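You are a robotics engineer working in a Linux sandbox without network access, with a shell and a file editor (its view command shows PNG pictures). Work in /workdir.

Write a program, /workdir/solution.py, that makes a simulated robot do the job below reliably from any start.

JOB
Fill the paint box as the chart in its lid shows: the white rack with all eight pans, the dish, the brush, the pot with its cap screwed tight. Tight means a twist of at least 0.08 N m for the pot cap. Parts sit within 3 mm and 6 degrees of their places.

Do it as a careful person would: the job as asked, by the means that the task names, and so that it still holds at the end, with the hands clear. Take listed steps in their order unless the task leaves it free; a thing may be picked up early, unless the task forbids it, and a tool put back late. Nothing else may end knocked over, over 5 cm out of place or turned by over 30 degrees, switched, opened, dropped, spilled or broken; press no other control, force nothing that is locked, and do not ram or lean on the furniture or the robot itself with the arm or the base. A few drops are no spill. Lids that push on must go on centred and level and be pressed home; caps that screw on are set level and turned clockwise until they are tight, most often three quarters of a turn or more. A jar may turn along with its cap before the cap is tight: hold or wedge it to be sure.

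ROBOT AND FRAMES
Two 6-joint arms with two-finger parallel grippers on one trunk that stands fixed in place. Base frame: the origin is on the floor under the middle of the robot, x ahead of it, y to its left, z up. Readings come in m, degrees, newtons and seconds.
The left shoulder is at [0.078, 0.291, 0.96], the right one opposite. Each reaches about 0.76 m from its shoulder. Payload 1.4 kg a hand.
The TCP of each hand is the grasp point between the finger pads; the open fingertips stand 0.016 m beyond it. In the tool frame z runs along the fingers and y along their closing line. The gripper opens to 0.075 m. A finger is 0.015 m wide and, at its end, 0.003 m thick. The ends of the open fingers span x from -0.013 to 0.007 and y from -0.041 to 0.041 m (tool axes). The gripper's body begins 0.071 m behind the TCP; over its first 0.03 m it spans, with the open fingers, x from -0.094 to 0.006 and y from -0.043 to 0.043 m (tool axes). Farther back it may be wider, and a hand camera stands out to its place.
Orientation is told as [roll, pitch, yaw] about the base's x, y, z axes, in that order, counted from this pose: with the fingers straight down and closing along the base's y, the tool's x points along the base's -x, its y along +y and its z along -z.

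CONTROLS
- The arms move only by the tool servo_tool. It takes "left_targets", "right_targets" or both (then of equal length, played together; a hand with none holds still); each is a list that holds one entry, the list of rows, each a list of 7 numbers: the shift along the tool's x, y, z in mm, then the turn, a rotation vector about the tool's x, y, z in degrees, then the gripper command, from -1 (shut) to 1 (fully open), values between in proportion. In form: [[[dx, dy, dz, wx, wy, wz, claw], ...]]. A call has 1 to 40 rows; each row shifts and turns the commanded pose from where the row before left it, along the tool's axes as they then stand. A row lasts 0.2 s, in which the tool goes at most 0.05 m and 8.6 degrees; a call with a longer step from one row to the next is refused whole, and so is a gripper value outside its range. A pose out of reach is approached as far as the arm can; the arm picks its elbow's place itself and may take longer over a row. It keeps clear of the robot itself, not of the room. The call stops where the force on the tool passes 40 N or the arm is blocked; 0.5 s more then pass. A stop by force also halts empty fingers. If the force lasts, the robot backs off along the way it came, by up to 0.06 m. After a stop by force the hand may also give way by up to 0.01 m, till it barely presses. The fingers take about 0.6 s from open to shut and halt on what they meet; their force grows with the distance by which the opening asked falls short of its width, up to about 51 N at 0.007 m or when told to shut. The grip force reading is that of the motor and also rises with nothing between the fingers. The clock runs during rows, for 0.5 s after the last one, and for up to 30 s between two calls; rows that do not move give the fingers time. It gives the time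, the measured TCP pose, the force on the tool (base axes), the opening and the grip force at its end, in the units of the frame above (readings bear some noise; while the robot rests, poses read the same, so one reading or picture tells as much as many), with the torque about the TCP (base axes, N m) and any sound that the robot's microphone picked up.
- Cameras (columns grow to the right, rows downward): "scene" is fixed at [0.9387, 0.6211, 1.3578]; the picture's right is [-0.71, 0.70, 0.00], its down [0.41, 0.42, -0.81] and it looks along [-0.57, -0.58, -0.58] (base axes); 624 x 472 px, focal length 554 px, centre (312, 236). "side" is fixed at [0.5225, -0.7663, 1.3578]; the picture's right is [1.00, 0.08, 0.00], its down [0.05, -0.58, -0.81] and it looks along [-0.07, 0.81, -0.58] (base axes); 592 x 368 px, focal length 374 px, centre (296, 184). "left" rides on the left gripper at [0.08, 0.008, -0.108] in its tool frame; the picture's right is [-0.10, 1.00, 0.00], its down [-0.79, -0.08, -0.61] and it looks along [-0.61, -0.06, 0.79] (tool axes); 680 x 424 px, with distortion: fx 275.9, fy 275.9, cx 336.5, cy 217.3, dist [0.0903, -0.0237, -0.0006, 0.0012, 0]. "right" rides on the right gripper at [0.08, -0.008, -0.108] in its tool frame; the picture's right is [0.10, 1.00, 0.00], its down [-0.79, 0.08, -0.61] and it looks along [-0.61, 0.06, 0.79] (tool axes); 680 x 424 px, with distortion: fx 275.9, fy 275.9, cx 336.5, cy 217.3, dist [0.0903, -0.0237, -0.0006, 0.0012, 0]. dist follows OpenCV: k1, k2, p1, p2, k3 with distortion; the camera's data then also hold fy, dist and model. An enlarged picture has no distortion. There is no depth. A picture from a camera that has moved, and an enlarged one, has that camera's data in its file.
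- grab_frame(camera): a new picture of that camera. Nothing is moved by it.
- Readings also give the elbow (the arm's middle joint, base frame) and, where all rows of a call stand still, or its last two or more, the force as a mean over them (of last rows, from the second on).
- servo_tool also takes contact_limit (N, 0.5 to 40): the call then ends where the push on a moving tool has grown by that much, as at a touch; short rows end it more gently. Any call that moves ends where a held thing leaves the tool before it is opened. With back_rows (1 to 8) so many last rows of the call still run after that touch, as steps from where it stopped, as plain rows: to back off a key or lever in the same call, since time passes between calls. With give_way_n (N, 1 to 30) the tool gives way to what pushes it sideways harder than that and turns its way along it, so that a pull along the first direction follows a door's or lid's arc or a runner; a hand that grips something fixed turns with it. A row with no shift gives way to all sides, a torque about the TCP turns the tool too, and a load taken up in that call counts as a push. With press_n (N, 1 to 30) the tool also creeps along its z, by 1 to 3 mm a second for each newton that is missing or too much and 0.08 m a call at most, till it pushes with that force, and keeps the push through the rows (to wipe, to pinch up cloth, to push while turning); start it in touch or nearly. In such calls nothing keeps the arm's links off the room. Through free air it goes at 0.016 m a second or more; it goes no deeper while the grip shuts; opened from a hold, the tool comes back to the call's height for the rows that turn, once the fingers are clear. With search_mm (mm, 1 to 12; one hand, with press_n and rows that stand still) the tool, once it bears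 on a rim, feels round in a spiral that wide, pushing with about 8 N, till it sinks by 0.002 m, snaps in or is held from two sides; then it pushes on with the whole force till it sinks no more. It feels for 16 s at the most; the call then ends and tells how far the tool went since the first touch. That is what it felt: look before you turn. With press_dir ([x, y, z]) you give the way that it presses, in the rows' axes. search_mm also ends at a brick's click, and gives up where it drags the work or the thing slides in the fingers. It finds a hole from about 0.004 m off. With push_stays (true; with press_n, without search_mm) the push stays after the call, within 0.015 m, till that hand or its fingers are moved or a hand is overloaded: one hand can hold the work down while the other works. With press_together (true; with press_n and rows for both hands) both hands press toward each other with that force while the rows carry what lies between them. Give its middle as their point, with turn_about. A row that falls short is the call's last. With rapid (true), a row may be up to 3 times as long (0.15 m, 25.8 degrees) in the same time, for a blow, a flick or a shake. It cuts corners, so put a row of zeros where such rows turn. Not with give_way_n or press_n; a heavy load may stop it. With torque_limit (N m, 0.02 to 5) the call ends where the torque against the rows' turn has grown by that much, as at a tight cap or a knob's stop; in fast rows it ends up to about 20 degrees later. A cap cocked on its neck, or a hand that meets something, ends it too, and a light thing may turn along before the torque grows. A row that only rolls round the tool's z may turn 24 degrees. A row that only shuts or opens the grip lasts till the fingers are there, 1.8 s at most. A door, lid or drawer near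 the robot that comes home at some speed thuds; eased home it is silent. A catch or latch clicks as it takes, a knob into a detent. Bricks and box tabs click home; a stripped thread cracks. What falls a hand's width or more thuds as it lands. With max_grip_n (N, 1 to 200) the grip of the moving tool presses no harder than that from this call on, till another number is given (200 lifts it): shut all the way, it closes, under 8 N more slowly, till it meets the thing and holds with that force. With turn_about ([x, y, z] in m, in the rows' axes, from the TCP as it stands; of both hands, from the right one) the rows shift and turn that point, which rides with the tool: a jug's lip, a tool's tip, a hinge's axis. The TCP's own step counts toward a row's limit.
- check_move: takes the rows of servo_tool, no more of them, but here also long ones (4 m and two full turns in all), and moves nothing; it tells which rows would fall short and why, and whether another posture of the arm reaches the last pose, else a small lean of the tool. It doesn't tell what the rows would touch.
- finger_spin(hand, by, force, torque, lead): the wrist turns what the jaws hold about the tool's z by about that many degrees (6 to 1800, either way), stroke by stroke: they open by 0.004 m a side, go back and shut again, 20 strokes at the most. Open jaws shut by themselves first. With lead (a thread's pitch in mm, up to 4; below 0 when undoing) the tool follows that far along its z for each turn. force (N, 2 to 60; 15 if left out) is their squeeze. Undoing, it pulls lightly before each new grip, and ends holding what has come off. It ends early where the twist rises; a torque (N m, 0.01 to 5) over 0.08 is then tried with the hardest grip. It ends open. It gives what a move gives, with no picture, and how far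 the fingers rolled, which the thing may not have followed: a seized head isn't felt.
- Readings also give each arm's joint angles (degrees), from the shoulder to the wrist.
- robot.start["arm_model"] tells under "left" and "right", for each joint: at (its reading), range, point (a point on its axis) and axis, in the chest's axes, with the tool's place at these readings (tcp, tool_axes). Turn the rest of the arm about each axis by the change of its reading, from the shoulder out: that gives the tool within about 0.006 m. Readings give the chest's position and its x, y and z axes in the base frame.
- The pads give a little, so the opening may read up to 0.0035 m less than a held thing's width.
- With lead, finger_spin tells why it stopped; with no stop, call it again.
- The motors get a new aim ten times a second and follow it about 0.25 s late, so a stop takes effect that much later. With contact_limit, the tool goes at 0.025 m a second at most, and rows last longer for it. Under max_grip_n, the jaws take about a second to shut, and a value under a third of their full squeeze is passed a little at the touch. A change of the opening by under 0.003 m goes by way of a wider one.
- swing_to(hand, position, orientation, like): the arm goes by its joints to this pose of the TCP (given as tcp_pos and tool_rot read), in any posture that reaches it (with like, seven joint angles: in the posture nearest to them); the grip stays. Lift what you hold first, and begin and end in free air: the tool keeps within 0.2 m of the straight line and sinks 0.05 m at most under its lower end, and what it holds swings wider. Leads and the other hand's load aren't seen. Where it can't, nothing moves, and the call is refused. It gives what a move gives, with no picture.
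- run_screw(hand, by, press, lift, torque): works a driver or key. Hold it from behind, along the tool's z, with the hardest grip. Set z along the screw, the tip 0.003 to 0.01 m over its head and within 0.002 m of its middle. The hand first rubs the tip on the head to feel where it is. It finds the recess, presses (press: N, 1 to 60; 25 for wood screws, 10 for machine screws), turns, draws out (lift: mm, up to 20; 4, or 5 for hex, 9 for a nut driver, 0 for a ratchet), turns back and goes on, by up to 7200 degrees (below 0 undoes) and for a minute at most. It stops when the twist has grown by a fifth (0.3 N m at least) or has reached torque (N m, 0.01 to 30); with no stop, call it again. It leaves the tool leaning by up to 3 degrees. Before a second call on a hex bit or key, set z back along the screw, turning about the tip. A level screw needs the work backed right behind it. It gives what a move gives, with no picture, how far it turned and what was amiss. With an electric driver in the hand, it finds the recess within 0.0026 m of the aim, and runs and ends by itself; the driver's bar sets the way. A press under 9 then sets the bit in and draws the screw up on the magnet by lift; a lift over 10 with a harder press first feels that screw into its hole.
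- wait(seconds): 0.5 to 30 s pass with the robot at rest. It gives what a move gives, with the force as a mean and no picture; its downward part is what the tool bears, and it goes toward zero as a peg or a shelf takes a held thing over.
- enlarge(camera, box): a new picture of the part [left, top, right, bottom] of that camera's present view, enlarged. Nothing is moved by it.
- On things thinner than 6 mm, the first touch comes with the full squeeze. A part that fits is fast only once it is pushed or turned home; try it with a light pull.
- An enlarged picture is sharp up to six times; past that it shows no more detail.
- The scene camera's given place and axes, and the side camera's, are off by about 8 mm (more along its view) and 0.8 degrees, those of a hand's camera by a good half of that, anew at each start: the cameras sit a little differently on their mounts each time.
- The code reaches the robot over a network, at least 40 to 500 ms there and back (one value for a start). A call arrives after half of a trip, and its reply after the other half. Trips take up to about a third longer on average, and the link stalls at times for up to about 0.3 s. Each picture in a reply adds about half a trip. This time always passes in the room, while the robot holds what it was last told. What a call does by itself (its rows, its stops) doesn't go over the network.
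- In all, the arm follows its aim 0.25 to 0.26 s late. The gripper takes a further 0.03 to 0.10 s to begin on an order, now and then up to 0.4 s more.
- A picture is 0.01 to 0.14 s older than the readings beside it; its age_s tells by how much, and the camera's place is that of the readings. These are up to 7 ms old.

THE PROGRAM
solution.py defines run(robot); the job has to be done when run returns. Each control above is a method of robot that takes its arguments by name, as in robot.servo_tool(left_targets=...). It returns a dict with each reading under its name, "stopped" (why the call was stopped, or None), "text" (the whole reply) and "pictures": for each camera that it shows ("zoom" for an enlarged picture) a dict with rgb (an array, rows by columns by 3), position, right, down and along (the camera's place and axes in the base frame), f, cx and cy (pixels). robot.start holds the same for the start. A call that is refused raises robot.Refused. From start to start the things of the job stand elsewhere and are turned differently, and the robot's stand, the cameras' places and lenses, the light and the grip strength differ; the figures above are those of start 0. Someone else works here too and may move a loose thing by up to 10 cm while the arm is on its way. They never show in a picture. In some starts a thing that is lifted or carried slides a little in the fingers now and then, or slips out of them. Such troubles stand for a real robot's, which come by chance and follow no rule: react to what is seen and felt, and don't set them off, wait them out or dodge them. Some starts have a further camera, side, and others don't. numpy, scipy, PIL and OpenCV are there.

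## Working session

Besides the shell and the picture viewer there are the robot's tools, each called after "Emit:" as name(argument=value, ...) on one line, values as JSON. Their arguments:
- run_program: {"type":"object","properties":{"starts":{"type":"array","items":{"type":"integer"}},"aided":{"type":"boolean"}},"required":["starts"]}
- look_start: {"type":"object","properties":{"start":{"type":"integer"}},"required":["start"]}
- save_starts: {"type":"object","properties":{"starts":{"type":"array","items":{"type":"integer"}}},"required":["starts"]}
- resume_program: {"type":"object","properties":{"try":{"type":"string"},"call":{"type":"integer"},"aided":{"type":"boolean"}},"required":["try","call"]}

Start 0 reads:
clock: 0.0
left_tcp_pos: [0.292, 0.1614, 0.9775]
left_tool_rot: [0.4, 0.2, -0.2]
left_wrist_force: [-0.2, -0.8, -1.6]
left_torque: [-0.02, 0.01, 0.03]
left_width: 0.0749
left_grip_force: 0.1
left_joint angles: [26.8, 8.3, 0.0, 96.3, 75.8, 90.2, 26.6]
left_elbow: [0.1113, 0.2745, 1.2226]
right_tcp_pos: [0.3113, -0.1188, 0.9779]
right_tool_rot: [0.9, -0.2, 0.2]
right_wrist_force: [-0.7, -0.3, -0.7]
right_torque: [0.03, 0.01, 0.01]
right_width: 0.075
right_grip_force: 0.0
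right_joint angles: [31.3, 15.8, 0.0, 87.0, 76.6, 89.3, 31.0]
right_elbow: [0.1386, -0.251, 1.2141]
chest position: [-0.0, -0.0001, 0.96]
chest axes: [[1.0, -0.0002, 0.0], [0.0002, 1.0, 0.0], [0.0, 0.0, 1.0]]
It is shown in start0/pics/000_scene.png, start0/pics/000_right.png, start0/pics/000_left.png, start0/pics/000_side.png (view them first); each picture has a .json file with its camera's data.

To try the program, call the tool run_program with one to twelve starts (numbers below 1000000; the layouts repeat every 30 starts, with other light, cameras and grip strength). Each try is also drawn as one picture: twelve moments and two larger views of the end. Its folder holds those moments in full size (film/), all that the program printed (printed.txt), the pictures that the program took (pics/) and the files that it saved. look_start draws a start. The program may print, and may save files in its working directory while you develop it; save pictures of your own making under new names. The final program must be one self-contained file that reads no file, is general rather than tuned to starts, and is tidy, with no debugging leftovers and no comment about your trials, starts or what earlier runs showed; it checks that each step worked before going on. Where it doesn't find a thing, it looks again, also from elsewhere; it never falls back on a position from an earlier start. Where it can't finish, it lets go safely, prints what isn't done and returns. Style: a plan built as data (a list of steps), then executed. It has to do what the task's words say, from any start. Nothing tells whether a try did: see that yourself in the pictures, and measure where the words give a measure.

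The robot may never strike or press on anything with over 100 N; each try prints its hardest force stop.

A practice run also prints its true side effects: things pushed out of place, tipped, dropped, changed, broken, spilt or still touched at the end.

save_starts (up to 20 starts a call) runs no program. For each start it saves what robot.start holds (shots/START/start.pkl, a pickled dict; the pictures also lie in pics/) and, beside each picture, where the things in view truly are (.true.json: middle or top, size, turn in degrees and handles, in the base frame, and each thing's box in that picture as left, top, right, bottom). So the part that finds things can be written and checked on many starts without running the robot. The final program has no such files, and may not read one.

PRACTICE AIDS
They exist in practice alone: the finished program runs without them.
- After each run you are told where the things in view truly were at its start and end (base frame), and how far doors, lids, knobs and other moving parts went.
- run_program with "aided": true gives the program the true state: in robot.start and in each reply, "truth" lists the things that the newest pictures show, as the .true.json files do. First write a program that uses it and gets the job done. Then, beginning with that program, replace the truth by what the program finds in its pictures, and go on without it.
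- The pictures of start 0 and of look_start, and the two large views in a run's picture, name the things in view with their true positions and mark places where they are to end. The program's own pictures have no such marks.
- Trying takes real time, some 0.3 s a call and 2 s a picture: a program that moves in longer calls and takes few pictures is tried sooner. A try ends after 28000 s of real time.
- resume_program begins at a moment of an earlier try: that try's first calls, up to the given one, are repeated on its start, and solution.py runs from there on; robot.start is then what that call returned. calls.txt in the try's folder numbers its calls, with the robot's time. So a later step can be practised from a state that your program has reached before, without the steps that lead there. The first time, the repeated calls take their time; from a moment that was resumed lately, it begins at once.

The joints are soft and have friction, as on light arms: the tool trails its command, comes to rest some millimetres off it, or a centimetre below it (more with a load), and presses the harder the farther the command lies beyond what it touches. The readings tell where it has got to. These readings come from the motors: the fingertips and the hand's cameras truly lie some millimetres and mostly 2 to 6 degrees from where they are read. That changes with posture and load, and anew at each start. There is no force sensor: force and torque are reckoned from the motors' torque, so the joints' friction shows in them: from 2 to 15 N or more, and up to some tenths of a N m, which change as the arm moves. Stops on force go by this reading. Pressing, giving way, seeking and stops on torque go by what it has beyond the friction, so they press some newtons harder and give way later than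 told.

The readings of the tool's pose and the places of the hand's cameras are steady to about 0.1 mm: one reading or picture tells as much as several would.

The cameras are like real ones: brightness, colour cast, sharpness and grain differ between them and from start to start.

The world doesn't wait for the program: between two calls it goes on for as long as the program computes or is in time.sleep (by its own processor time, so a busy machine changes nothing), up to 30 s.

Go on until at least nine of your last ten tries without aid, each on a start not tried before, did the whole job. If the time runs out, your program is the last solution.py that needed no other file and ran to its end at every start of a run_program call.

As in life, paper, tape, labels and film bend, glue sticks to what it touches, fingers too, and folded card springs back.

```bash
cd /workdir; ls -laR . | head -50; cat start0/pics/*.json; nproc; free -g; python3 --version
```

```text
.:
total 16
drwxr-xr-x  4 agent agent 4096 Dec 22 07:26 .
drwxr-xr-x 22 root  root  4096 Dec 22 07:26 ..
drwxr-xr-x  2 agent agent 4096 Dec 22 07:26 pics
drwxr-xr-x  3 agent agent 4096 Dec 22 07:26 start0

./pics:
total 8
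drwxr-xr-x 2 agent agent 4096 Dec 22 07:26 .
drwxr-xr-x 4 agent agent 4096 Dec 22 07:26 ..

./start0:
total 12
drwxr-xr-x 3 agent agent 4096 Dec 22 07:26 .
drwxr-xr-x 4 agent agent 4096 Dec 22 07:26 ..
drwxr-xr-x 2 agent agent 4096 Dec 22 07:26 pics

./start0/pics:
total 1596
drwxr-xr-x 2 agent agent   4096 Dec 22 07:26 .
drwxr-xr-x 3 agent agent   4096 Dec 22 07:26 ..
-rw-r--r-- 1 agent agent    276 Jan  1  1970 000_left.json
-rw-r--r-- 1 agent agent 359539 Jan  1  1970 000_left.png
-rw-r--r-- 1 agent agent    278 Jan  1  1970 000_right.json
-rw-r--r-- 1 agent agent 370038 Jan  1  1970 000_right.png
-rw-r--r-- 1 agent agent    198 Jan  1  1970 000_scene.json
-rw-r--r-- 1 agent agent 528680 Jan  1  1970 000_scene.png
-rw-r--r-- 1 agent agent    197 Jan  1  1970 000_side.json
-rw-r--r-- 1 agent agent 341103 Jan  1  1970 000_side.png
{"position": [0.2129, 0.1692, 1.0859], "right": [0.0999, 0.9949, 0.0053], "down": [0.79, -0.0825, 0.6075], "along": [0.6049, -0.0565, -0.7942], "f": 275.9, "cx": 336.5, "cy": 217.3, "fy": 275.9, "dist": [0.0903, -0.0237, -0.0006, 0.0012, 0], "model": "radial", "age_s": 0.032}{"position": [0.2314, -0.1287, 1.0853], "right": [-0.1019, 0.9947, 0.0145], "down": [0.7851, 0.0715, 0.6152], "along": [0.6109, 0.0741, -0.7882], "f": 275.9, "cx": 336.5, "cy": 217.3, "fy": 275.9, "dist": [0.0903, -0.0237, -0.0006, 0.0012, 0], "model": "radial", "age_s": 0.047}{"position": [0.9387, 0.6211, 1.3578], "right": [-0.7128, 0.7014, 0.0], "down": [0.4102, 0.4169, -0.8111], "along": [-0.5689, -0.5782, -0.5848], "f": 554.0, "cx": 312.0, "cy": 236.0, "age_s": 0.106}{"position": [0.5225, -0.7663, 1.3578], "right": [0.9964, 0.0844, 0.0], "down": [0.0493, -0.5819, -0.8118], "along": [-0.0686, 0.8089, -0.584], "f": 374.1, "cx": 296.0, "cy": 184.0, "age_s": 0.088}2
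               total        used        free      shared  buff/cache   available
Mem:               3           0           3           0           0           3
Swap:              0           0           0
Python 3.13.15
```

View /workdir/start0/pics/000_scene.png

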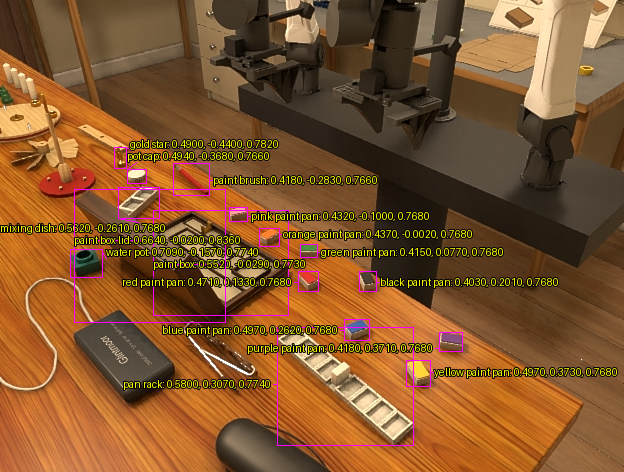

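View /workdir/start0/pics/000_side.png

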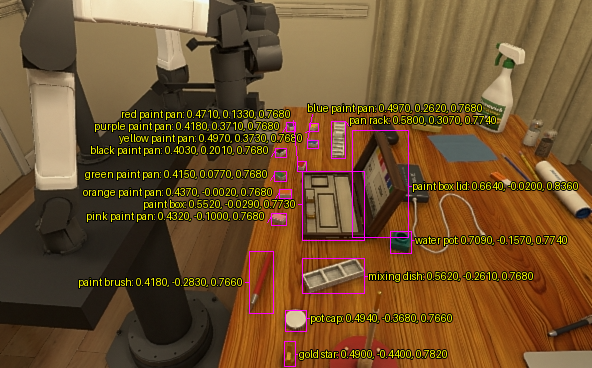

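View /workdir/start0/pics/000_left.png

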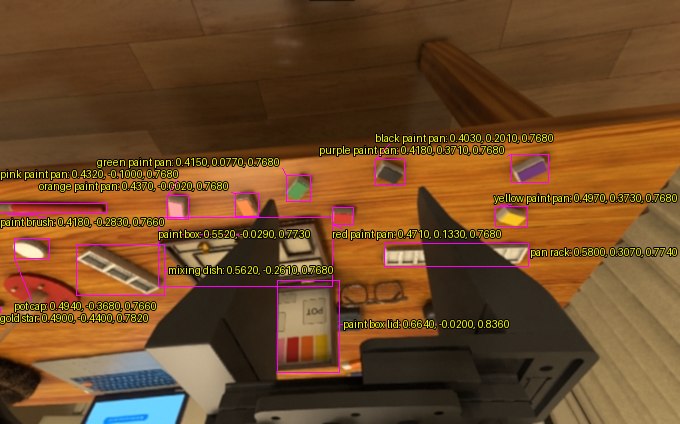

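View /workdir/start0/pics/000_right.png

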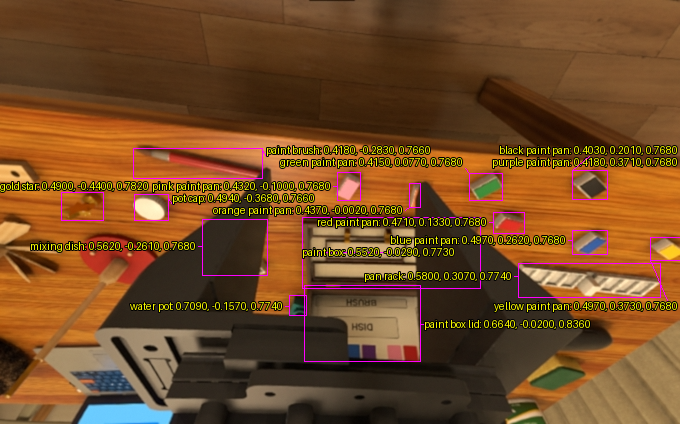

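Emit:
save_starts(starts=[0,1,2,3,4,5,6,7,8,9,10,11,12,13,14,15,16,17,18,19])

```text
shots/0: start.pkl, pics/000_scene.true.json, pics/000_right.true.json, pics/000_left.true.json, pics/000_side.true.json
shots/1: start.pkl, pics/000_scene.true.json, pics/000_right.true.json, pics/000_left.true.json, pics/000_side.true.json
shots/2: start.pkl, pics/000_scene.true.json, pics/000_right.true.json, pics/000_left.true.json, pics/000_side.true.json
shots/3: start.pkl, pics/000_scene.true.json, pics/000_right.true.json, pics/000_left.true.json, pics/000_side.true.json
shots/4: start.pkl, pics/000_scene.true.json, pics/000_right.true.json, pics/000_left.true.json, pics/000_side.true.json
shots/5: start.pkl, pics/000_scene.true.json, pics/000_right.true.json, pics/000_left.true.json, pics/000_side.true.json
shots/6: start.pkl, pics/000_scene.true.json, pics/000_right.true.json, pics/000_left.true.json, pics/000_side.true.json
shots/7: start.pkl, pics/000_scene.true.json, pics/000_right.true.json, pics/000_left.true.json, pics/000_side.true.json
shots/8: start.pkl, pics/000_scene.true.json, pics/000_right.true.json, pics/000_left.true.json, pics/000_side.true.json
shots/9: start.pkl, pics/000_scene.true.json, pics/000_right.true.json, pics/000_left.true.json, pics/000_side.true.json
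shots/10: start.pkl, pics/000_scene.true.json, pics/000_right.true.json, pics/000_left.true.json, pics/000_side.true.json
shots/11: start.pkl, pics/000_scene.true.json, pics/000_right.true.json, pics/000_left.true.json, pics/000_side.true.json
shots/12: start.pkl, pics/000_scene.true.json, pics/000_right.true.json, pics/000_left.true.json, pics/000_side.true.json
shots/13: start.pkl, pics/000_scene.true.json, pics/000_right.true.json, pics/000_left.true.json, pics/000_side.true.json
shots/14: start.pkl, pics/000_scene.true.json, pics/000_right.true.json, pics/000_left.true.json, pics/000_side.true.json
shots/15: start.pkl, pics/000_scene.true.json, pics/000_right.true.json, pics/000_left.true.json, pics/000_side.true.json
shots/16: start.pkl, pics/000_scene.true.json, pics/000_right.true.json, pics/000_left.true.json, pics/000_side.true.json
shots/17: start.pkl, pics/000_scene.true.json, pics/000_right.true.json, pics/000_left.true.json, pics/000_side.true.json
shots/18: start.pkl, pics/000_scene.true.json, pics/000_right.true.json, pics/000_left.true.json, pics/000_side.true.json
shots/19: start.pkl, pics/000_scene.true.json, pics/000_right.true.json, pics/000_left.true.json, pics/000_side.true.json
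```

```bash
cd /workdir; ls -R shots | head -40; pip list 2>/dev/null
```

```text
shots:
0
1
10
11
12
13
14
15
16
17
18
19
2
3
4
5
6
7
8
9

shots/0:
pics
start.pkl

shots/0/pics:
000_left.json
000_left.png
000_left.true.json
000_right.json
000_right.png
000_right.true.json
000_scene.json
000_scene.png
000_scene.true.json
000_side.json
000_side.png
000_side.true.json
```

```bash
cd /workdir; cat shots/0/pics/000_scene.true.json; echo; python3 -c "
import pickle
d=pickle.load(open('shots/0/start.pkl','rb'))
for k,v in d.items():
    if k=='pictures':
        for c,p in v.items(): print(c,{a:(b if a!='rgb' else b.shape) for a,b in p.items()})
    else: print(k,v)
import cv2,scipy,numpy,PIL
print(cv2.__version__,scipy.__version__,numpy.__version__,PIL.__version__)
"; which gcc g++ cc; python3 -c "import matplotlib" ; python3 -c "import torch"; python3 -c "import sklearn"; python3 -c "import numba"; python3 -c "help('modules')" 2>/dev/null | head -120
```

```text
{"time_s": 0.0, "things": [{"name": "paint box", "centre": [0.552, -0.029, 0.773], "size": [0.25, 0.136, 0.026], "yaw": -86.0, "tilt": 0, "foot_top_z": [0.76, 0.786], "box": [153, 210, 288, 315]}, {"name": "pan rack", "centre": [0.58, 0.307, 0.774], "size": [0.222, 0.036, 0.028], "yaw": 87.0, "tilt": 0, "foot_top_z": [0.76, 0.788], "box": [277, 327, 413, 445]}, {"name": "yellow paint pan", "centre": [0.497, 0.373, 0.768], "size": [0.019, 0.03, 0.016], "yaw": 154.0, "tilt": 0, "foot_top_z": [0.76, 0.775], "box": [406, 360, 430, 386]}, {"name": "orange paint pan", "centre": [0.437, -0.002, 0.768], "size": [0.019, 0.03, 0.016], "yaw": -87.0, "tilt": 0, "foot_top_z": [0.76, 0.775], "box": [259, 228, 279, 246]}, {"name": "red paint pan", "centre": [0.471, 0.133, 0.768], "size": [0.019, 0.03, 0.016], "yaw": 168.0, "tilt":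 0, "foot_top_z": [0.76, 0.775], "box": [298, 271, 318, 291]}, {"name": "pink paint pan", "centre": [0.432, -0.1, 0.768], "size": [0.019, 0.03, 0.016], "yaw": -112.0, "tilt": 0, "foot_top_z": [0.76, 0.775], "box": [229, 207, 247, 221]}, {"name": "purple paint pan", "centre": [0.418, 0.371, 0.768], "size": [0.019, 0.03, 0.016], "yaw": -148.0, "tilt": 0, "foot_top_z": [0.76, 0.775], "box": [439, 332, 462, 351]}, {"name": "blue paint pan", "centre": [0.497, 0.262, 0.768], "size": [0.019, 0.03, 0.016], "yaw": 74.0, "tilt": 0, "foot_top_z": [0.76, 0.775], "box": [344, 319, 369, 340]}, {"name": "green paint pan", "centre": [0.415, 0.077, 0.768], "size": [0.019, 0.03, 0.016], "yaw": -135.0, "tilt": 0, "foot_top_z": [0.76, 0.775], "box": [300, 244, 317, 257]}, {"name": "black paint pan", "centre": [0.403, 0.201, 0.768], "size": [0.019, 0.03, 0.016], "yaw": -32.0, "tilt": 0, "foot_top_z": [0.76, 0.775], "box": [359, 271, 376, 291]}, {"name": "mixing dish", "centre": [0.562, -0.261, 0.768], "size": [0.12, 0.036, 0.016], "yaw": -154.0, "tilt": 0, "foot_top_z": [0.76, 0.776], "box": [118, 187, 159, 218]}, {"name": "water pot", "centre": [0.709, -0.157, 0.774], "size": [0.04, 0.04, 0.028], "yaw": 75.0, "tilt": 0, "foot_top_z": [0.76, 0.788], "box": [70, 249, 102, 277]}, {"name": "paint brush", "centre": [0.418, -0.283, 0.766], "size": [0.156, 0.012, 0.012], "yaw": -97.0, "tilt": 15, "foot_top_z": [0.758, 0.773], "box": [173, 163, 209, 195]}, {"name": "pot cap", "centre": [0.494, -0.368, 0.766], "size": [0.037, 0.037, 0.012], "yaw": -114.0, "tilt": 0, "foot_top_z": [0.76, 0.772], "box": [127, 169, 146, 183]}, {"name": "paint box lid", "centre": [0.664, -0.02, 0.836], "handles": [[0.685, -0.019, 0.901]], "moves": "turns", "axis": [-0.08, 1.0, 0.0], "pivot": [0.621, -0.024, 0.778], "now":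 110.0, "shut_open": [0.0, 110.0], "box": [74, 189, 225, 322]}, {"name": "gold star", "centre": [0.49, -0.44, 0.782], "size": [0.032, 0.018, 0.045], "yaw": -91.0, "tilt": 0, "foot_top_z": [0.76, 0.805], "box": [114, 147, 126, 168]}]}
stopped None
text clock: 0.0
left_tcp_pos: [0.292, 0.1614, 0.9775]
left_tool_rot: [0.4, 0.2, -0.2]
left_wrist_force: [-0.2, -0.8, -1.6]
left_torque: [-0.02, 0.01, 0.03]
left_width: 0.0749
left_grip_force: 0.1
left_joint angles: [26.8, 8.3, 0.0, 96.3, 75.8, 90.2, 26.6]
left_elbow: [0.1113, 0.2745, 1.2226]
right_tcp_pos: [0.3113, -0.1188, 0.9779]
right_tool_rot: [0.9, -0.2, 0.2]
right_wrist_force: [-0.7, -0.3, -0.7]
right_torque: [0.03, 0.01, 0.01]
right_width: 0.075
right_grip_force: 0.0
right_joint angles: [31.3, 15.8, 0.0, 87.0, 76.6, 89.3, 31.0]
right_elbow: [0.1386, -0.251, 1.2141]
chest position: [-0.0, -0.0001, 0.96]
chest axes: [[1.0, -0.0002, 0.0], [0.0002, 1.0, 0.0], [0.0, 0.0, 1.0]]
clock 0.0
left_tcp_pos [0.292, 0.1614, 0.9775]
left_tool_rot [0.4, 0.2, -0.2]
left_wrist_force [-0.2, -0.8, -1.6]
left_torque [-0.02, 0.01, 0.03]
left_width 0.0749
left_grip_force 0.1
left_joint angles [26.8, 8.3, 0.0, 96.3, 75.8, 90.2, 26.6]
left_elbow [0.1113, 0.2745, 1.2226]
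right_tcp_pos [0.3113, -0.1188, 0.9779]
right_tool_rot [0.9, -0.2, 0.2]
right_wrist_force [-0.7, -0.3, -0.7]
right_torque [0.03, 0.01, 0.01]
right_width 0.075
right_grip_force 0.0
right_joint angles [31.3, 15.8, 0.0, 87.0, 76.6, 89.3, 31.0]
right_elbow [0.1386, -0.251, 1.2141]
chest position [-0.0, -0.0001, 0.96]
chest axes [[1.0, -0.0002, 0.0], [0.0002, 1.0, 0.0], [0.0, 0.0, 1.0]]
scene {'position': array([0.9387, 0.6211, 1.3578]), 'right': array([-0.7128,  0.7014,  0.    ]), 'down': array([ 0.4102,  0.4169, -0.8111]), 'along': array([-0.5689, -0.5782, -0.5848]), 'f': 554.0, 'cx': 312.0, 'cy': 236.0, 'age_s': 0.106, 'rgb': (472, 624, 3)}
right {'position': array([ 0.2314, -0.1287,  1.0853]), 'right': array([-0.1019,  0.9947,  0.0145]), 'down': array([0.7851, 0.0715, 0.6152]), 'along': array([ 0.6109,  0.0741, -0.7882]), 'f': 275.9, 'cx': 336.5, 'cy': 217.3, 'fy': 275.9, 'dist': array([ 0.0903, -0.0237, -0.0006,  0.0012,  0.    ]), 'model': 'radial', 'age_s': 0.047, 'rgb': (424, 680, 3)}
left {'position': array([0.2129, 0.1692, 1.0859]), 'right': array([0.0999, 0.9949, 0.0053]), 'down': array([ 0.79  , -0.0825,  0.6075]), 'along': array([ 0.6049, -0.0565, -0.7942]), 'f': 275.9, 'cx': 336.5, 'cy': 217.3, 'fy': 275.9, 'dist': array([ 0.0903, -0.0237, -0.0006,  0.0012,  0.    ]), 'model': 'radial', 'age_s': 0.032, 'rgb': (424, 680, 3)}
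side {'position': array([ 0.5225, -0.7663,  1.3578]), 'right': array([0.9964, 0.0844, 0.    ]), 'down': array([ 0.0493, -0.5819, -0.8118]), 'along': array([-0.0686,  0.8089, -0.584 ]), 'f': 374.1, 'cx': 296.0, 'cy': 184.0, 'age_s': 0.088, 'rgb': (368, 592, 3)}
arm_model {'left': {'at': [26.79, 8.34, 0.0, 96.26, 75.78, 90.2, 26.65], 'range': [[-148.0, 173.0], [-88.0, 118.0], [0.0, 0.0], [2.0, 175.0], [-88.0, 88.0], [2.0, 178.0], [-118.0, 118.0]], 'point': [[0.06, 0.3, -0.0409], [0.0778, 0.291, 0.0], [0.0778, 0.291, 0.0], [0.112, 0.2737, 0.2612], [0.3371, 0.16, 0.2575], [0.372, 0.1425, 0.1833], [0.3366, 0.1605, 0.1482]], 'axis': [[0.0, 0.0, -1.0], [0.4508, 0.8926, 0.0], [0.0, 0.0, 0.0], [0.4508, 0.8926, 0.0], [0.4508, 0.8926, 0.0], [0.8926, -0.4507, -0.0066], [0.0043, -0.0062, 1.0]], 'slides': [False, False, False, False, False, False, False], 'tcp': [0.292, 0.1614, 0.0174], 'tool_axes': [[-1.0, 0.0026, 0.0043], [0.0026, 1.0, 0.0061], [-0.0043, 0.0062, -1.0]]}, 'right': {'at': [31.29, 15.79, 0.0, 87.04, 76.58, 89.34, 31.03], 'range': [[-148.0, 173.0], [-88.0, 118.0], [0.0, 0.0], [2.0, 175.0], [-88.0, 88.0], [2.0, 178.0], [-118.0, 118.0]], 'point': [[0.06, -0.3, -0.0409], [0.0771, -0.2896, 0.0], [0.0771, -0.2896, 0.0], [0.1385, -0.2523, 0.254], [0.354, -0.1213, 0.2582], [0.3884, -0.1004, 0.1846], [0.3547, -0.1204, 0.1489]], 'axis': [[0.0, 0.0, 1.0], [-0.5194, 0.8545, 0.0], [0.0, 0.0, 0.0], [-0.5194, 0.8545, 0.0], [-0.5194, 0.8545, 0.0], [-0.8545, -0.5193, -0.0103], [0.0028, 0.0152, -0.9999]], 'slides': [False, False, False, False, False, False, False], 'tcp': [0.3111, -0.1186, 0.0178], 'tool_axes': [[-1.0, -0.0046, -0.0029], [-0.0046, 0.9999, 0.0152], [0.0028, 0.0152, -0.9999]]}}
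4.12.0 1.16.1 2.3.5 12.3.0

Please wait a moment while I gather a list of all available modules...

OpenGL              _stat               fcntl               readline
PIL                 _statistics         filecmp             reprlib
__future__          _string             fileinput           resource
__hello__           _strptime           fnmatch             rlcompleter
__phello__          _struct             fractions           robot_link
_abc                _suggestions        fsspec              runpy
_aix_support        _symtable           ftplib              sched
_android_support    _sysconfig          functools           scipy
_apple_support      _sysconfigdata__linux_x86_64-linux-gnu gc                  secrets
_ast                _testbuffer         genericpath         select
_asyncio            _testcapi           getopt              selectors
_bisect             _testclinic         getpass             shelve
_blake2             _testclinic_limited gettext             shlex
_bz2                _testexternalinspection glfw                shutil
_codecs             _testimportmultiple glob                signal
_codecs_cn          _testinternalcapi   graphlib            site
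_codecs_hk          _testlimitedcapi    grp                 smtplib
_codecs_iso2022     _testmultiphase     gzip                socket
_codecs_jp          _testsinglephase    hashlib             socketserver
_codecs_kr          _thread             heapq               sqlite3
_codecs_tw          _threading_local    hmac                sre_compile
_collections        _tokenize           html                sre_constants
_collections_abc    _tracemalloc        http                sre_parse
_colorize           _typing             idlelib             ssl
_compat_pickle      _uuid               imaplib             stat
_compression        _warnings           importlib           statistics
_contextvars        _weakref            importlib_resources string
_csv                _weakrefset         inspect             stringprep
_ctypes             _xxtestfuzz         io                  struct
_ctypes_test        _zoneinfo           ipaddress           subprocess
_curses             abc                 itertools           symtable
_curses_panel       absl                json                sys
_datetime           antigravity         keyword             sysconfig
_dbm                argparse            linecache           syslog
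_decimal            array               locale              tabnanny
_elementtree        ast                 logging             tarfile
_functools          asyncio             lzma                tempfile
_gdbm               atexit              mailbox             termios
_hashlib            base64              marshal             test
_heapq              bdb                 math                textwrap
_imp                binascii            mimetypes           this
_interpchannels     bisect              mmap                threading
_interpqueues       builtins            modulefinder        time
_interpreters       bz2                 mujoco              timeit
_io                 cProfile            multiprocessing     tkinter
_ios_support        calendar            netrc               token
_json               cmath               ntpath              tokenize
_locale             cmd                 nturl2path          tomllib
_lsprof             code                numbers             trace
_lzma               codecs              numpy               traceback
_markupbase         codeop              opcode              tracemalloc
_md5                collections         operator            tty
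_multibytecodec     colorsys            optparse            turtle
_multiprocessing    compileall          os                  turtledemo
_opcode             concurrent          pathlib             types
_opcode_metadata    configparser        pdb                 typing
_operator           contextlib          pickle              typing_extensions
_osx_support        contextvars         pickletools         unicodedata
_pickle             copy                pkgutil             unittest
_posixshmem         copyreg             platform            urllib
_posixsubprocess    csv                 plistlib            uuid
_py_abc             ctypes              poplib              venv
_pydatetime         curses              posix               warnings
_pydecimal          cv2                 posixpath           wave
_pyio               dataclasses         pprint              weakref
_pylong             datetime            profile             webbrowser
_pyrepl             dbm                 pstats              wsgiref
_queue              decimal             pty                 xml
_random             difflib             pwd                 xmlrpc
_sha1               dis                 py_compile          xxlimited
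_sha2               doctest             pyclbr              xxlimited_35
_sha3               email               pydoc               xxsubtype
_signal             encodings           pydoc_data          zipapp
_sitebuiltins       ensurepip           pyexpat             zipfile
_socket             enum                queue               zipimport
_sqlite3            errno               quopri              zipp
_sre                etils               random              zlib
_ssl                faulthandler        re                  zoneinfo

Enter any module name to get more help.  Or, type "modules spam" to search
for modules whose name or summary contain the string "spam".
which: no gcc in (/usr/local/sbin:/usr/local/bin:/usr/sbin:/usr/bin:/sbin:/bin)
which: no g++ in (/usr/local/sbin:/usr/local/bin:/usr/sbin:/usr/bin:/sbin:/bin)
which: no cc in (/usr/local/sbin:/usr/local/bin:/usr/sbin:/usr/bin:/sbin:/bin)
Traceback (most recent call last):
  File "<string>", line 1, in <module>
    import matplotlib
ModuleNotFoundError: No module named 'matplotlib'
Traceback (most recent call last):
  File "<string>", line 1, in <module>
    import torch
ModuleNotFoundError: No module named 'torch'
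Traceback (most recent call last):
  File "<string>", line 1, in <module>
    import sklearn
ModuleNotFoundError: No module named 'sklearn'
Traceback (most recent call last):
  File "<string>", line 1, in <module>
    import numba
ModuleNotFoundError: No module named 'numba'
```

```bash
cd /workdir; mkdir -p tools view; cat > tools/summ.py <<'E'
import json,glob,pickle,sys
for s in range(20):
    th={}
    for f in glob.glob(f'shots/{s}/pics/*.true.json'):
        for t in json.load(open(f))['things']: th[t['name']]=t
    d=pickle.load(open(f'shots/{s}/start.pkl','rb'))
    print('START',s,list(d['pictures']),d['chest position'],d['left_tcp_pos'],d['right_tcp_pos'],d['left_width'])
    for c,p in d['pictures'].items(): print('   ',c,p['position'],p['rgb'].shape,p['f'])
    for n,t in sorted(th.items()):
        print('      ',n,t['centre'],t.get('size'),t.get('yaw'),t.get('tilt'),t.get('now',''))
E
python3 tools/summ.py | head -150
```

```text
START 0 ['scene', 'right', 'left', 'side'] [-0.0, -0.0001, 0.96] [0.292, 0.1614, 0.9775] [0.3113, -0.1188, 0.9779] 0.0749
    scene [0.9387 0.6211 1.3578] (472, 624, 3) 554.0
    right [ 0.2314 -0.1287  1.0853] (424, 680, 3) 275.9
    left [0.2129 0.1692 1.0859] (424, 680, 3) 275.9
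    side [ 0.5225 -0.7663  1.3578] (368, 592, 3) 374.1
       black paint pan [0.403, 0.201, 0.768] [0.019, 0.03, 0.016] -32.0 0 
       blue paint pan [0.497, 0.262, 0.768] [0.019, 0.03, 0.016] 74.0 0 
       gold star [0.49, -0.44, 0.782] [0.032, 0.018, 0.045] -91.0 0 
       green paint pan [0.415, 0.077, 0.768] [0.019, 0.03, 0.016] -135.0 0 
       mixing dish [0.562, -0.261, 0.768] [0.12, 0.036, 0.016] -154.0 0 
       orange paint pan [0.437, -0.002, 0.768] [0.019, 0.03, 0.016] -87.0 0 
       paint box [0.552, -0.029, 0.773] [0.25, 0.136, 0.026] -86.0 0 
       paint box lid [0.664, -0.02, 0.836] None None None 110.0
       paint brush [0.418, -0.283, 0.766] [0.156, 0.012, 0.012] -97.0 15 
       pan rack [0.58, 0.307, 0.774] [0.222, 0.036, 0.028] 87.0 0 
       pink paint pan [0.432, -0.1, 0.768] [0.019, 0.03, 0.016] -112.0 0 
       pot cap [0.494, -0.368, 0.766] [0.037, 0.037, 0.012] -114.0 0 
       purple paint pan [0.418, 0.371, 0.768] [0.019, 0.03, 0.016] -148.0 0 
       red paint pan [0.471, 0.133, 0.768] [0.019, 0.03, 0.016] 168.0 0 
       water pot [0.709, -0.157, 0.774] [0.04, 0.04, 0.028] 75.0 0 
       yellow paint pan [0.497, 0.373, 0.768] [0.019, 0.03, 0.016] 154.0 0 
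START 1 ['scene', 'right', 'left', 'side'] [0.0, -0.0001, 0.9599] [0.2735, 0.4426, 0.9949] [0.3353, -0.2077, 0.9773] 0.0749
    scene [1.1755 0.2639 1.5417] (472, 624, 3) 531.5
    right [ 0.2559 -0.2171  1.0849] (424, 680, 3) 275.9
    left [0.1952 0.4501 1.1045] (424, 680, 3) 275.9
    side [ 0.7622 -0.6571  1.5406] (368, 592, 3) 387.5
       black paint pan [0.464, -0.025, 0.768] [0.019, 0.03, 0.016] -85.0 0 
       blue paint pan [0.487, 0.257, 0.768] [0.019, 0.03, 0.016] 6.0 0 
       gold star [0.54, -0.49, 0.782] [0.032, 0.018, 0.045] -91.0 0 
       green paint pan [0.574, 0.192, 0.768] [0.019, 0.03, 0.016] -50.0 0 
       mixing dish [0.645, -0.356, 0.768] [0.12, 0.036, 0.016] -102.0 0 
       orange paint pan [0.516, 0.126, 0.768] [0.019, 0.03, 0.016] -23.0 0 
       paint box [0.595, -0.08, 0.773] [0.25, 0.136, 0.026] -90.0 0 
       paint box lid [0.708, -0.08, 0.836] None None None 110.0
       paint brush [0.51, -0.32, 0.766] [0.156, 0.012, 0.012] -93.0 15 
       pan rack [0.636, 0.203, 0.774] [0.222, 0.036, 0.028] -90.0 0 
       pink paint pan [0.475, 0.04, 0.768] [0.019, 0.03, 0.016] -119.0 0 
       pot cap [0.585, -0.25, 0.766] [0.037, 0.037, 0.012] 76.0 0 
       purple paint pan [0.468, 0.092, 0.768] [0.019, 0.03, 0.016] 75.0 0 
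       red paint pan [0.554, 0.26, 0.768] [0.019, 0.03, 0.016] -115.0 0 
       water pot [0.783, -0.251, 0.774] [0.04, 0.04, 0.028] -87.0 0 
       yellow paint pan [0.567, 0.309, 0.768] [0.019, 0.03, 0.016] -144.0 0 
START 2 ['scene', 'right', 'left', 'side'] [0.0, 0.0, 0.96] [0.2856, 0.4219, 0.9753] [0.3138, -0.2316, 1.0273] 0.0751
    scene [ 0.8149 -0.7192  1.3993] (472, 624, 3) 512.5
    right [ 0.2369 -0.241   1.1368] (424, 680, 3) 275.9
    left [0.2081 0.4283 1.0851] (424, 680, 3) 275.9
    side [0.8928 0.617  1.3879] (368, 592, 3) 505.5
       black paint pan [0.419, 0.088, 0.768] [0.019, 0.03, 0.016] 127.0 0 
       blue paint pan [0.348, 0.236, 0.768] [0.019, 0.03, 0.016] -56.0 0 
       gold star [0.39, -0.54, 0.782] [0.032, 0.018, 0.045] -91.0 0 
       green paint pan [0.363, 0.109, 0.768] [0.019, 0.03, 0.016] 168.0 0 
       mixing dish [0.62, -0.341, 0.768] [0.12, 0.036, 0.016] -60.0 0 
       orange paint pan [0.468, 0.048, 0.768] [0.019, 0.03, 0.016] 37.0 0 
       paint box [0.441, -0.133, 0.773] [0.25, 0.136, 0.026] -87.0 0 
       paint box lid [0.553, -0.128, 0.836] None None None 110.0
       paint brush [0.382, -0.4, 0.766] [0.156, 0.012, 0.012] -94.0 15 
       pan rack [0.506, 0.195, 0.774] [0.222, 0.036, 0.028] -93.0 0 
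       pink paint pan [0.311, -0.082, 0.768] [0.019, 0.03, 0.016] -121.0 0 
       pot cap [0.471, -0.44, 0.766] [0.037, 0.037, 0.012] -14.0 0 
       purple paint pan [0.397, 0.041, 0.768] [0.019, 0.03, 0.016] -71.0 0 
       red paint pan [0.403, 0.181, 0.768] [0.019, 0.03, 0.016] 14.0 0 
       water pot [0.473, -0.363, 0.774] [0.04, 0.04, 0.028] 79.0 0 
       yellow paint pan [0.305, 0.052, 0.768] [0.019, 0.03, 0.016] 84.0 0 
START 3 ['scene', 'right', 'left', 'side'] [-0.0, 0.0001, 0.9599] [0.2583, 0.4655, 0.9754] [0.3099, -0.1221, 0.9775] 0.0752
    scene [0.3955 0.6324 1.6631] (472, 624, 3) 648.4
    right [ 0.2296 -0.1323  1.0853] (424, 680, 3) 275.9
    left [0.181  0.4708 1.085 ] (424, 680, 3) 275.9
    side [0.991  0.3193 1.65  ] (368, 592, 3) 505.5
       black paint pan [0.453, 0.168, 0.768] [0.019, 0.03, 0.016] 14.0 0 
       blue paint pan [0.497, 0.268, 0.768] [0.019, 0.03, 0.016] 62.0 0 
       green paint pan [0.516, 0.127, 0.768] [0.019, 0.03, 0.016] -26.0 0 
       mixing dish [0.425, -0.117, 0.768] [0.12, 0.036, 0.016] -80.0 0 
       orange paint pan [0.432, 0.108, 0.768] [0.019, 0.03, 0.016] -85.0 0 
       paint box [0.551, -0.056, 0.773] [0.25, 0.136, 0.026] -89.0 0 
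       paint box lid [0.664, -0.054, 0.836] None None None 110.0
       paint brush [0.454, -0.313, 0.766] [0.156, 0.012, 0.012] -118.0 15 
       pan rack [0.59, 0.209, 0.774] [0.222, 0.036, 0.028] -93.0 0 
       pink paint pan [0.415, 0.04, 0.768] [0.019, 0.03, 0.016] 156.0 0 
       pot cap [0.691, -0.325, 0.766] [0.037, 0.037, 0.012] -81.0 0 
       purple paint pan [0.497, 0.178, 0.768] [0.019, 0.03, 0.016] -80.0 0 
       red paint pan [0.432, 0.308, 0.768] [0.019, 0.03, 0.016] 147.0 0 
       water pot [0.627, -0.318, 0.774] [0.04, 0.04, 0.028] -4.0 0 
       yellow paint pan [0.472, 0.221, 0.768] [0.019, 0.03, 0.016] -59.0 0 
START 4 ['scene', 'right', 'left', 'side'] [0.0, -0.0, 0.96] [0.2977, 0.2535, 1.0172] [0.2715, -0.0241, 1.0044] 0.0752
    scene [0.8363 0.4112 1.5891] (472, 624, 3) 524.4
    right [ 0.1913 -0.0342  1.112 ] (424, 680, 3) 275.9
    left [0.2206 0.2616 1.1271] (424, 680, 3) 275.9
    side [ 0.986  -0.3518  1.3681] (368, 592, 3) 405.4
       black paint pan [0.337, 0.087, 0.768] [0.019, 0.03, 0.016] 15.0 0 
       blue paint pan [0.379, 0.323, 0.768] [0.019, 0.03, 0.016] 21.0 0 
       folded glasses [0.578, 0.22, 0.781] [0.138, 0.05, 0.041] -86.0 0 
       green paint pan [0.385, 0.255, 0.768] [0.019, 0.03, 0.016] -31.0 0 
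       mixing dish [0.463, -0.225, 0.768] [0.12, 0.036, 0.016] 74.0 0 
       orange paint pan [0.324, 0.26, 0.768] [0.019, 0.03, 0.016] 34.0 0 
       paint box [0.459, 0.016, 0.773] [0.25, 0.136, 0.026] -90.0 0 
       paint box lid [0.572, 0.017, 0.836] None None None 110.0
       paint brush [0.339, -0.191, 0.766] [0.156, 0.012, 0.012] -96.0 15 
       pan rack [0.49, 0.301, 0.774] [0.222, 0.036, 0.028] -89.0 0 
       pink paint pan [0.392, 0.19, 0.768] [0.019, 0.03, 0.016] -62.0 0 
       pot cap [0.573, -0.218, 0.766] [0.037, 0.037, 0.012] -65.0 0 
       purple paint pan [0.318, 0.369, 0.768] [0.019, 0.03, 0.016] 27.0 0 
       red paint pan [0.548, 0.419, 0.768] [0.019, 0.03, 0.016] 0.0 0 
       water pot [0.341, -0.003, 0.774] [0.04, 0.04, 0.028] 76.0 0 
       yellow paint pan [0.371, 0.387, 0.768] [0.019, 0.03, 0.016] 148.0 0 
START 5 ['scene', 'right', 'left', 'side'] [0.0001, -0.0, 0.96] [0.2749, 0.444, 0.9751] [0.2507, -0.4801, 1.0076] 0.0752
    scene [1.4865 0.4595 1.6688] (472, 624, 3) 648.4
    right [ 0.1707 -0.4852  1.1155] (424, 680, 3) 275.9
    left [0.194  0.4508 1.0837] (424, 680, 3) 275.9
    side [ 0.5593 -1.1095  1.6683] (368, 592, 3) 505.5
       black paint pan [0.547, 0.183, 0.768] [0.019, 0.03, 0.016] 150.0 0 
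       blue paint pan [0.505, 0.314, 0.768] [0.019, 0.03, 0.016] 175.0 0 
       cross beam [0.51, -0.635, 0.765] [0.184, 0.024, 0.01] -86.0 0 
       gold star [0.54, -0.49, 0.782] [0.032, 0.018, 0.045] -91.0 0 
       green paint pan [0.448, 0.135, 0.768] [0.019, 0.03, 0.016] -29.0 0 
       mixing dish [0.606, -0.343, 0.768] [0.12, 0.036, 0.016] -7.0 0 
       orange paint pan [0.493, 0.095, 0.768] [0.019, 0.03, 0.016] -159.0 0 
       paint box [0.606, -0.106, 0.773] [0.25, 0.136, 0.026] -90.0 0 
       paint brush [0.515, -0.304, 0.766] [0.156, 0.012, 0.012] -89.0 15 
       pan rack [0.636, 0.227, 0.774] [0.222, 0.036, 0.028] -83.0 0 
       pink paint pan [0.48, -0.088, 0.768] [0.019, 0.03, 0.016] 97.0 0 
       pot cap [0.467, -0.298, 0.766] [0.037, 0.037, 0.012] -79.0 0 
       purple paint pan [0.503, -0.035, 0.768] [0.019, 0.03, 0.016] 108.0 0 
       red paint pan [0.553, 0.264, 0.768] [0.019, 0.03, 0.016] 176.0 0 
       water pot [0.729, -0.351, 0.774] [0.04, 0.04, 0.028] 73.0 0 
       yellow paint pan [0.481, 0.233, 0.768] [0.019, 0.03, 0.016] -65.0 0 
START 6 ['scene', 'right', 'left', 'side'] [-0.0003, 0.0, 0.9599] [0.2655, 0.0742, 1.0067] [0.3402, -0.1999, 0.9776] 0.0752
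    scene [0.9856 0.3048 1.4339] (472, 624, 3) 541.9
    right [ 0.2604 -0.2097  1.0849] (424, 680, 3) 275.9
    left [0.1847 0.0826 1.1137] (424, 680, 3) 275.9
    side [ 0.9949 -0.5384  1.4335] (368, 592, 3) 386.3
       black paint pan [0.389, 0.202, 0.768] [0.019, 0.03, 0.016] -110.0 0 
       blue paint pan [0.346, 0.134, 0.768] [0.019, 0.03, 0.016] 101.0 0 
       folded glasses [0.578, 0.02, 0.781] [0.138, 0.05, 0.041] -86.0 0 
       green paint pan [0.32, -0.16, 0.768] [0.019, 0.03, 0.016] -36.0 0 
       mixing dish [0.506, -0.428, 0.768] [0.12, 0.036, 0.016] 59.0 0 
       orange paint pan [0.371, 0.003, 0.768] [0.019, 0.03, 0.016] -74.0 0 
       paint box [0.433, -0.184, 0.773] [0.25, 0.136, 0.026] -91.0 0 
       paint box lid [0.546, -0.187, 0.836] None None None 110.0
       paint brush [0.317, -0.35, 0.766] [0.156, 0.012, 0.012] -99.0 15 
       pan rack [0.508, 0.083, 0.774] [0.222, 0.036, 0.028] -90.0 0 
       pink paint pan [0.338, 0.084, 0.768] [0.019, 0.03, 0.016] -70.0 0 
       pot cap [0.397, -0.401, 0.766] [0.037, 0.037, 0.012] -14.0 0 
       purple paint pan [0.307, 0.183, 0.768] [0.019, 0.03, 0.016] 39.0 0 
       red paint pan [0.439, 0.169, 0.768] [0.019, 0.03, 0.016] 99.0 0 
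       water pot [0.634, -0.374, 0.774] [0.04, 0.04, 0.028] -163.0 0 
       yellow paint pan [0.435, 0.058, 0.768] [0.019, 0.03, 0.016] 40.0 0 
START 7 ['scene', 'right', 'left', 'side'] [0.0001, 0.0, 0.9598] [0.2541, 0.4742, 0.9955] [0.309, -0.1204, 0.9776] 0.0753
    scene [0.6196 0.654  1.6242] (472, 624, 3) 592.8
    right [ 0.2305 -0.1291  1.086 ] (424, 680, 3) 275.9
    left [0.1737 0.4817 1.1036] (424, 680, 3) 275.9Traceback (most recent call last):
  File "/workdir/tools/summ.py", line 10, in <module>
    print('      ',n,t['centre'],t.get('size'),t.get('yaw'),t.get('tilt'),t.get('now',''))
    ~~~~~^^^^^^^^^^^^^^^^^^^^^^^^^^^^^^^^^^^^^^^^^^^^^^^^^^^^^^^^^^^^^^^^^^^^^^^^^^^^^^^^^
BrokenPipeError: [Errno 32] Broken pipe
```

```bash
cd /workdir; cat > tools/mont.py <<'E'
import cv2,sys,numpy as np
def mont(files,out,cols=3,w=None):
    ims=[cv2.imread(f) if isinstance(f,str) else f for f in files]
    if w: ims=[cv2.resize(i,(w,int(i.shape[0]*w/i.shape[1])),interpolation=cv2.INTER_AREA if w<i.shape[1] else cv2.INTER_CUBIC) for i in ims]
    H=max(i.shape[0] for i in ims);W=max(i.shape[1] for i in ims)
    rows=(len(ims)+cols-1)//cols
    M=np.zeros((rows*H,cols*W,3),np.uint8)
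    for k,i in enumerate(ims):
        M[k//cols*H:k//cols*H+i.shape[0],k%cols*W:k%cols*W+i.shape[1]]=i
    cv2.imwrite(out,M)
if __name__=='__main__':
    mont(sys.argv[4:],sys.argv[1],int(sys.argv[2]),int(sys.argv[3]) or None)
E
python3 tools/mont.py view/a.png 3 0 shots/{0,1,2,3,4,5}/pics/000_scene.png;python3 tools/mont.py view/b.png 3 0 shots/{6,7,8,9,10,11}/pics/000_scene.png
```

```text
(no output)
```

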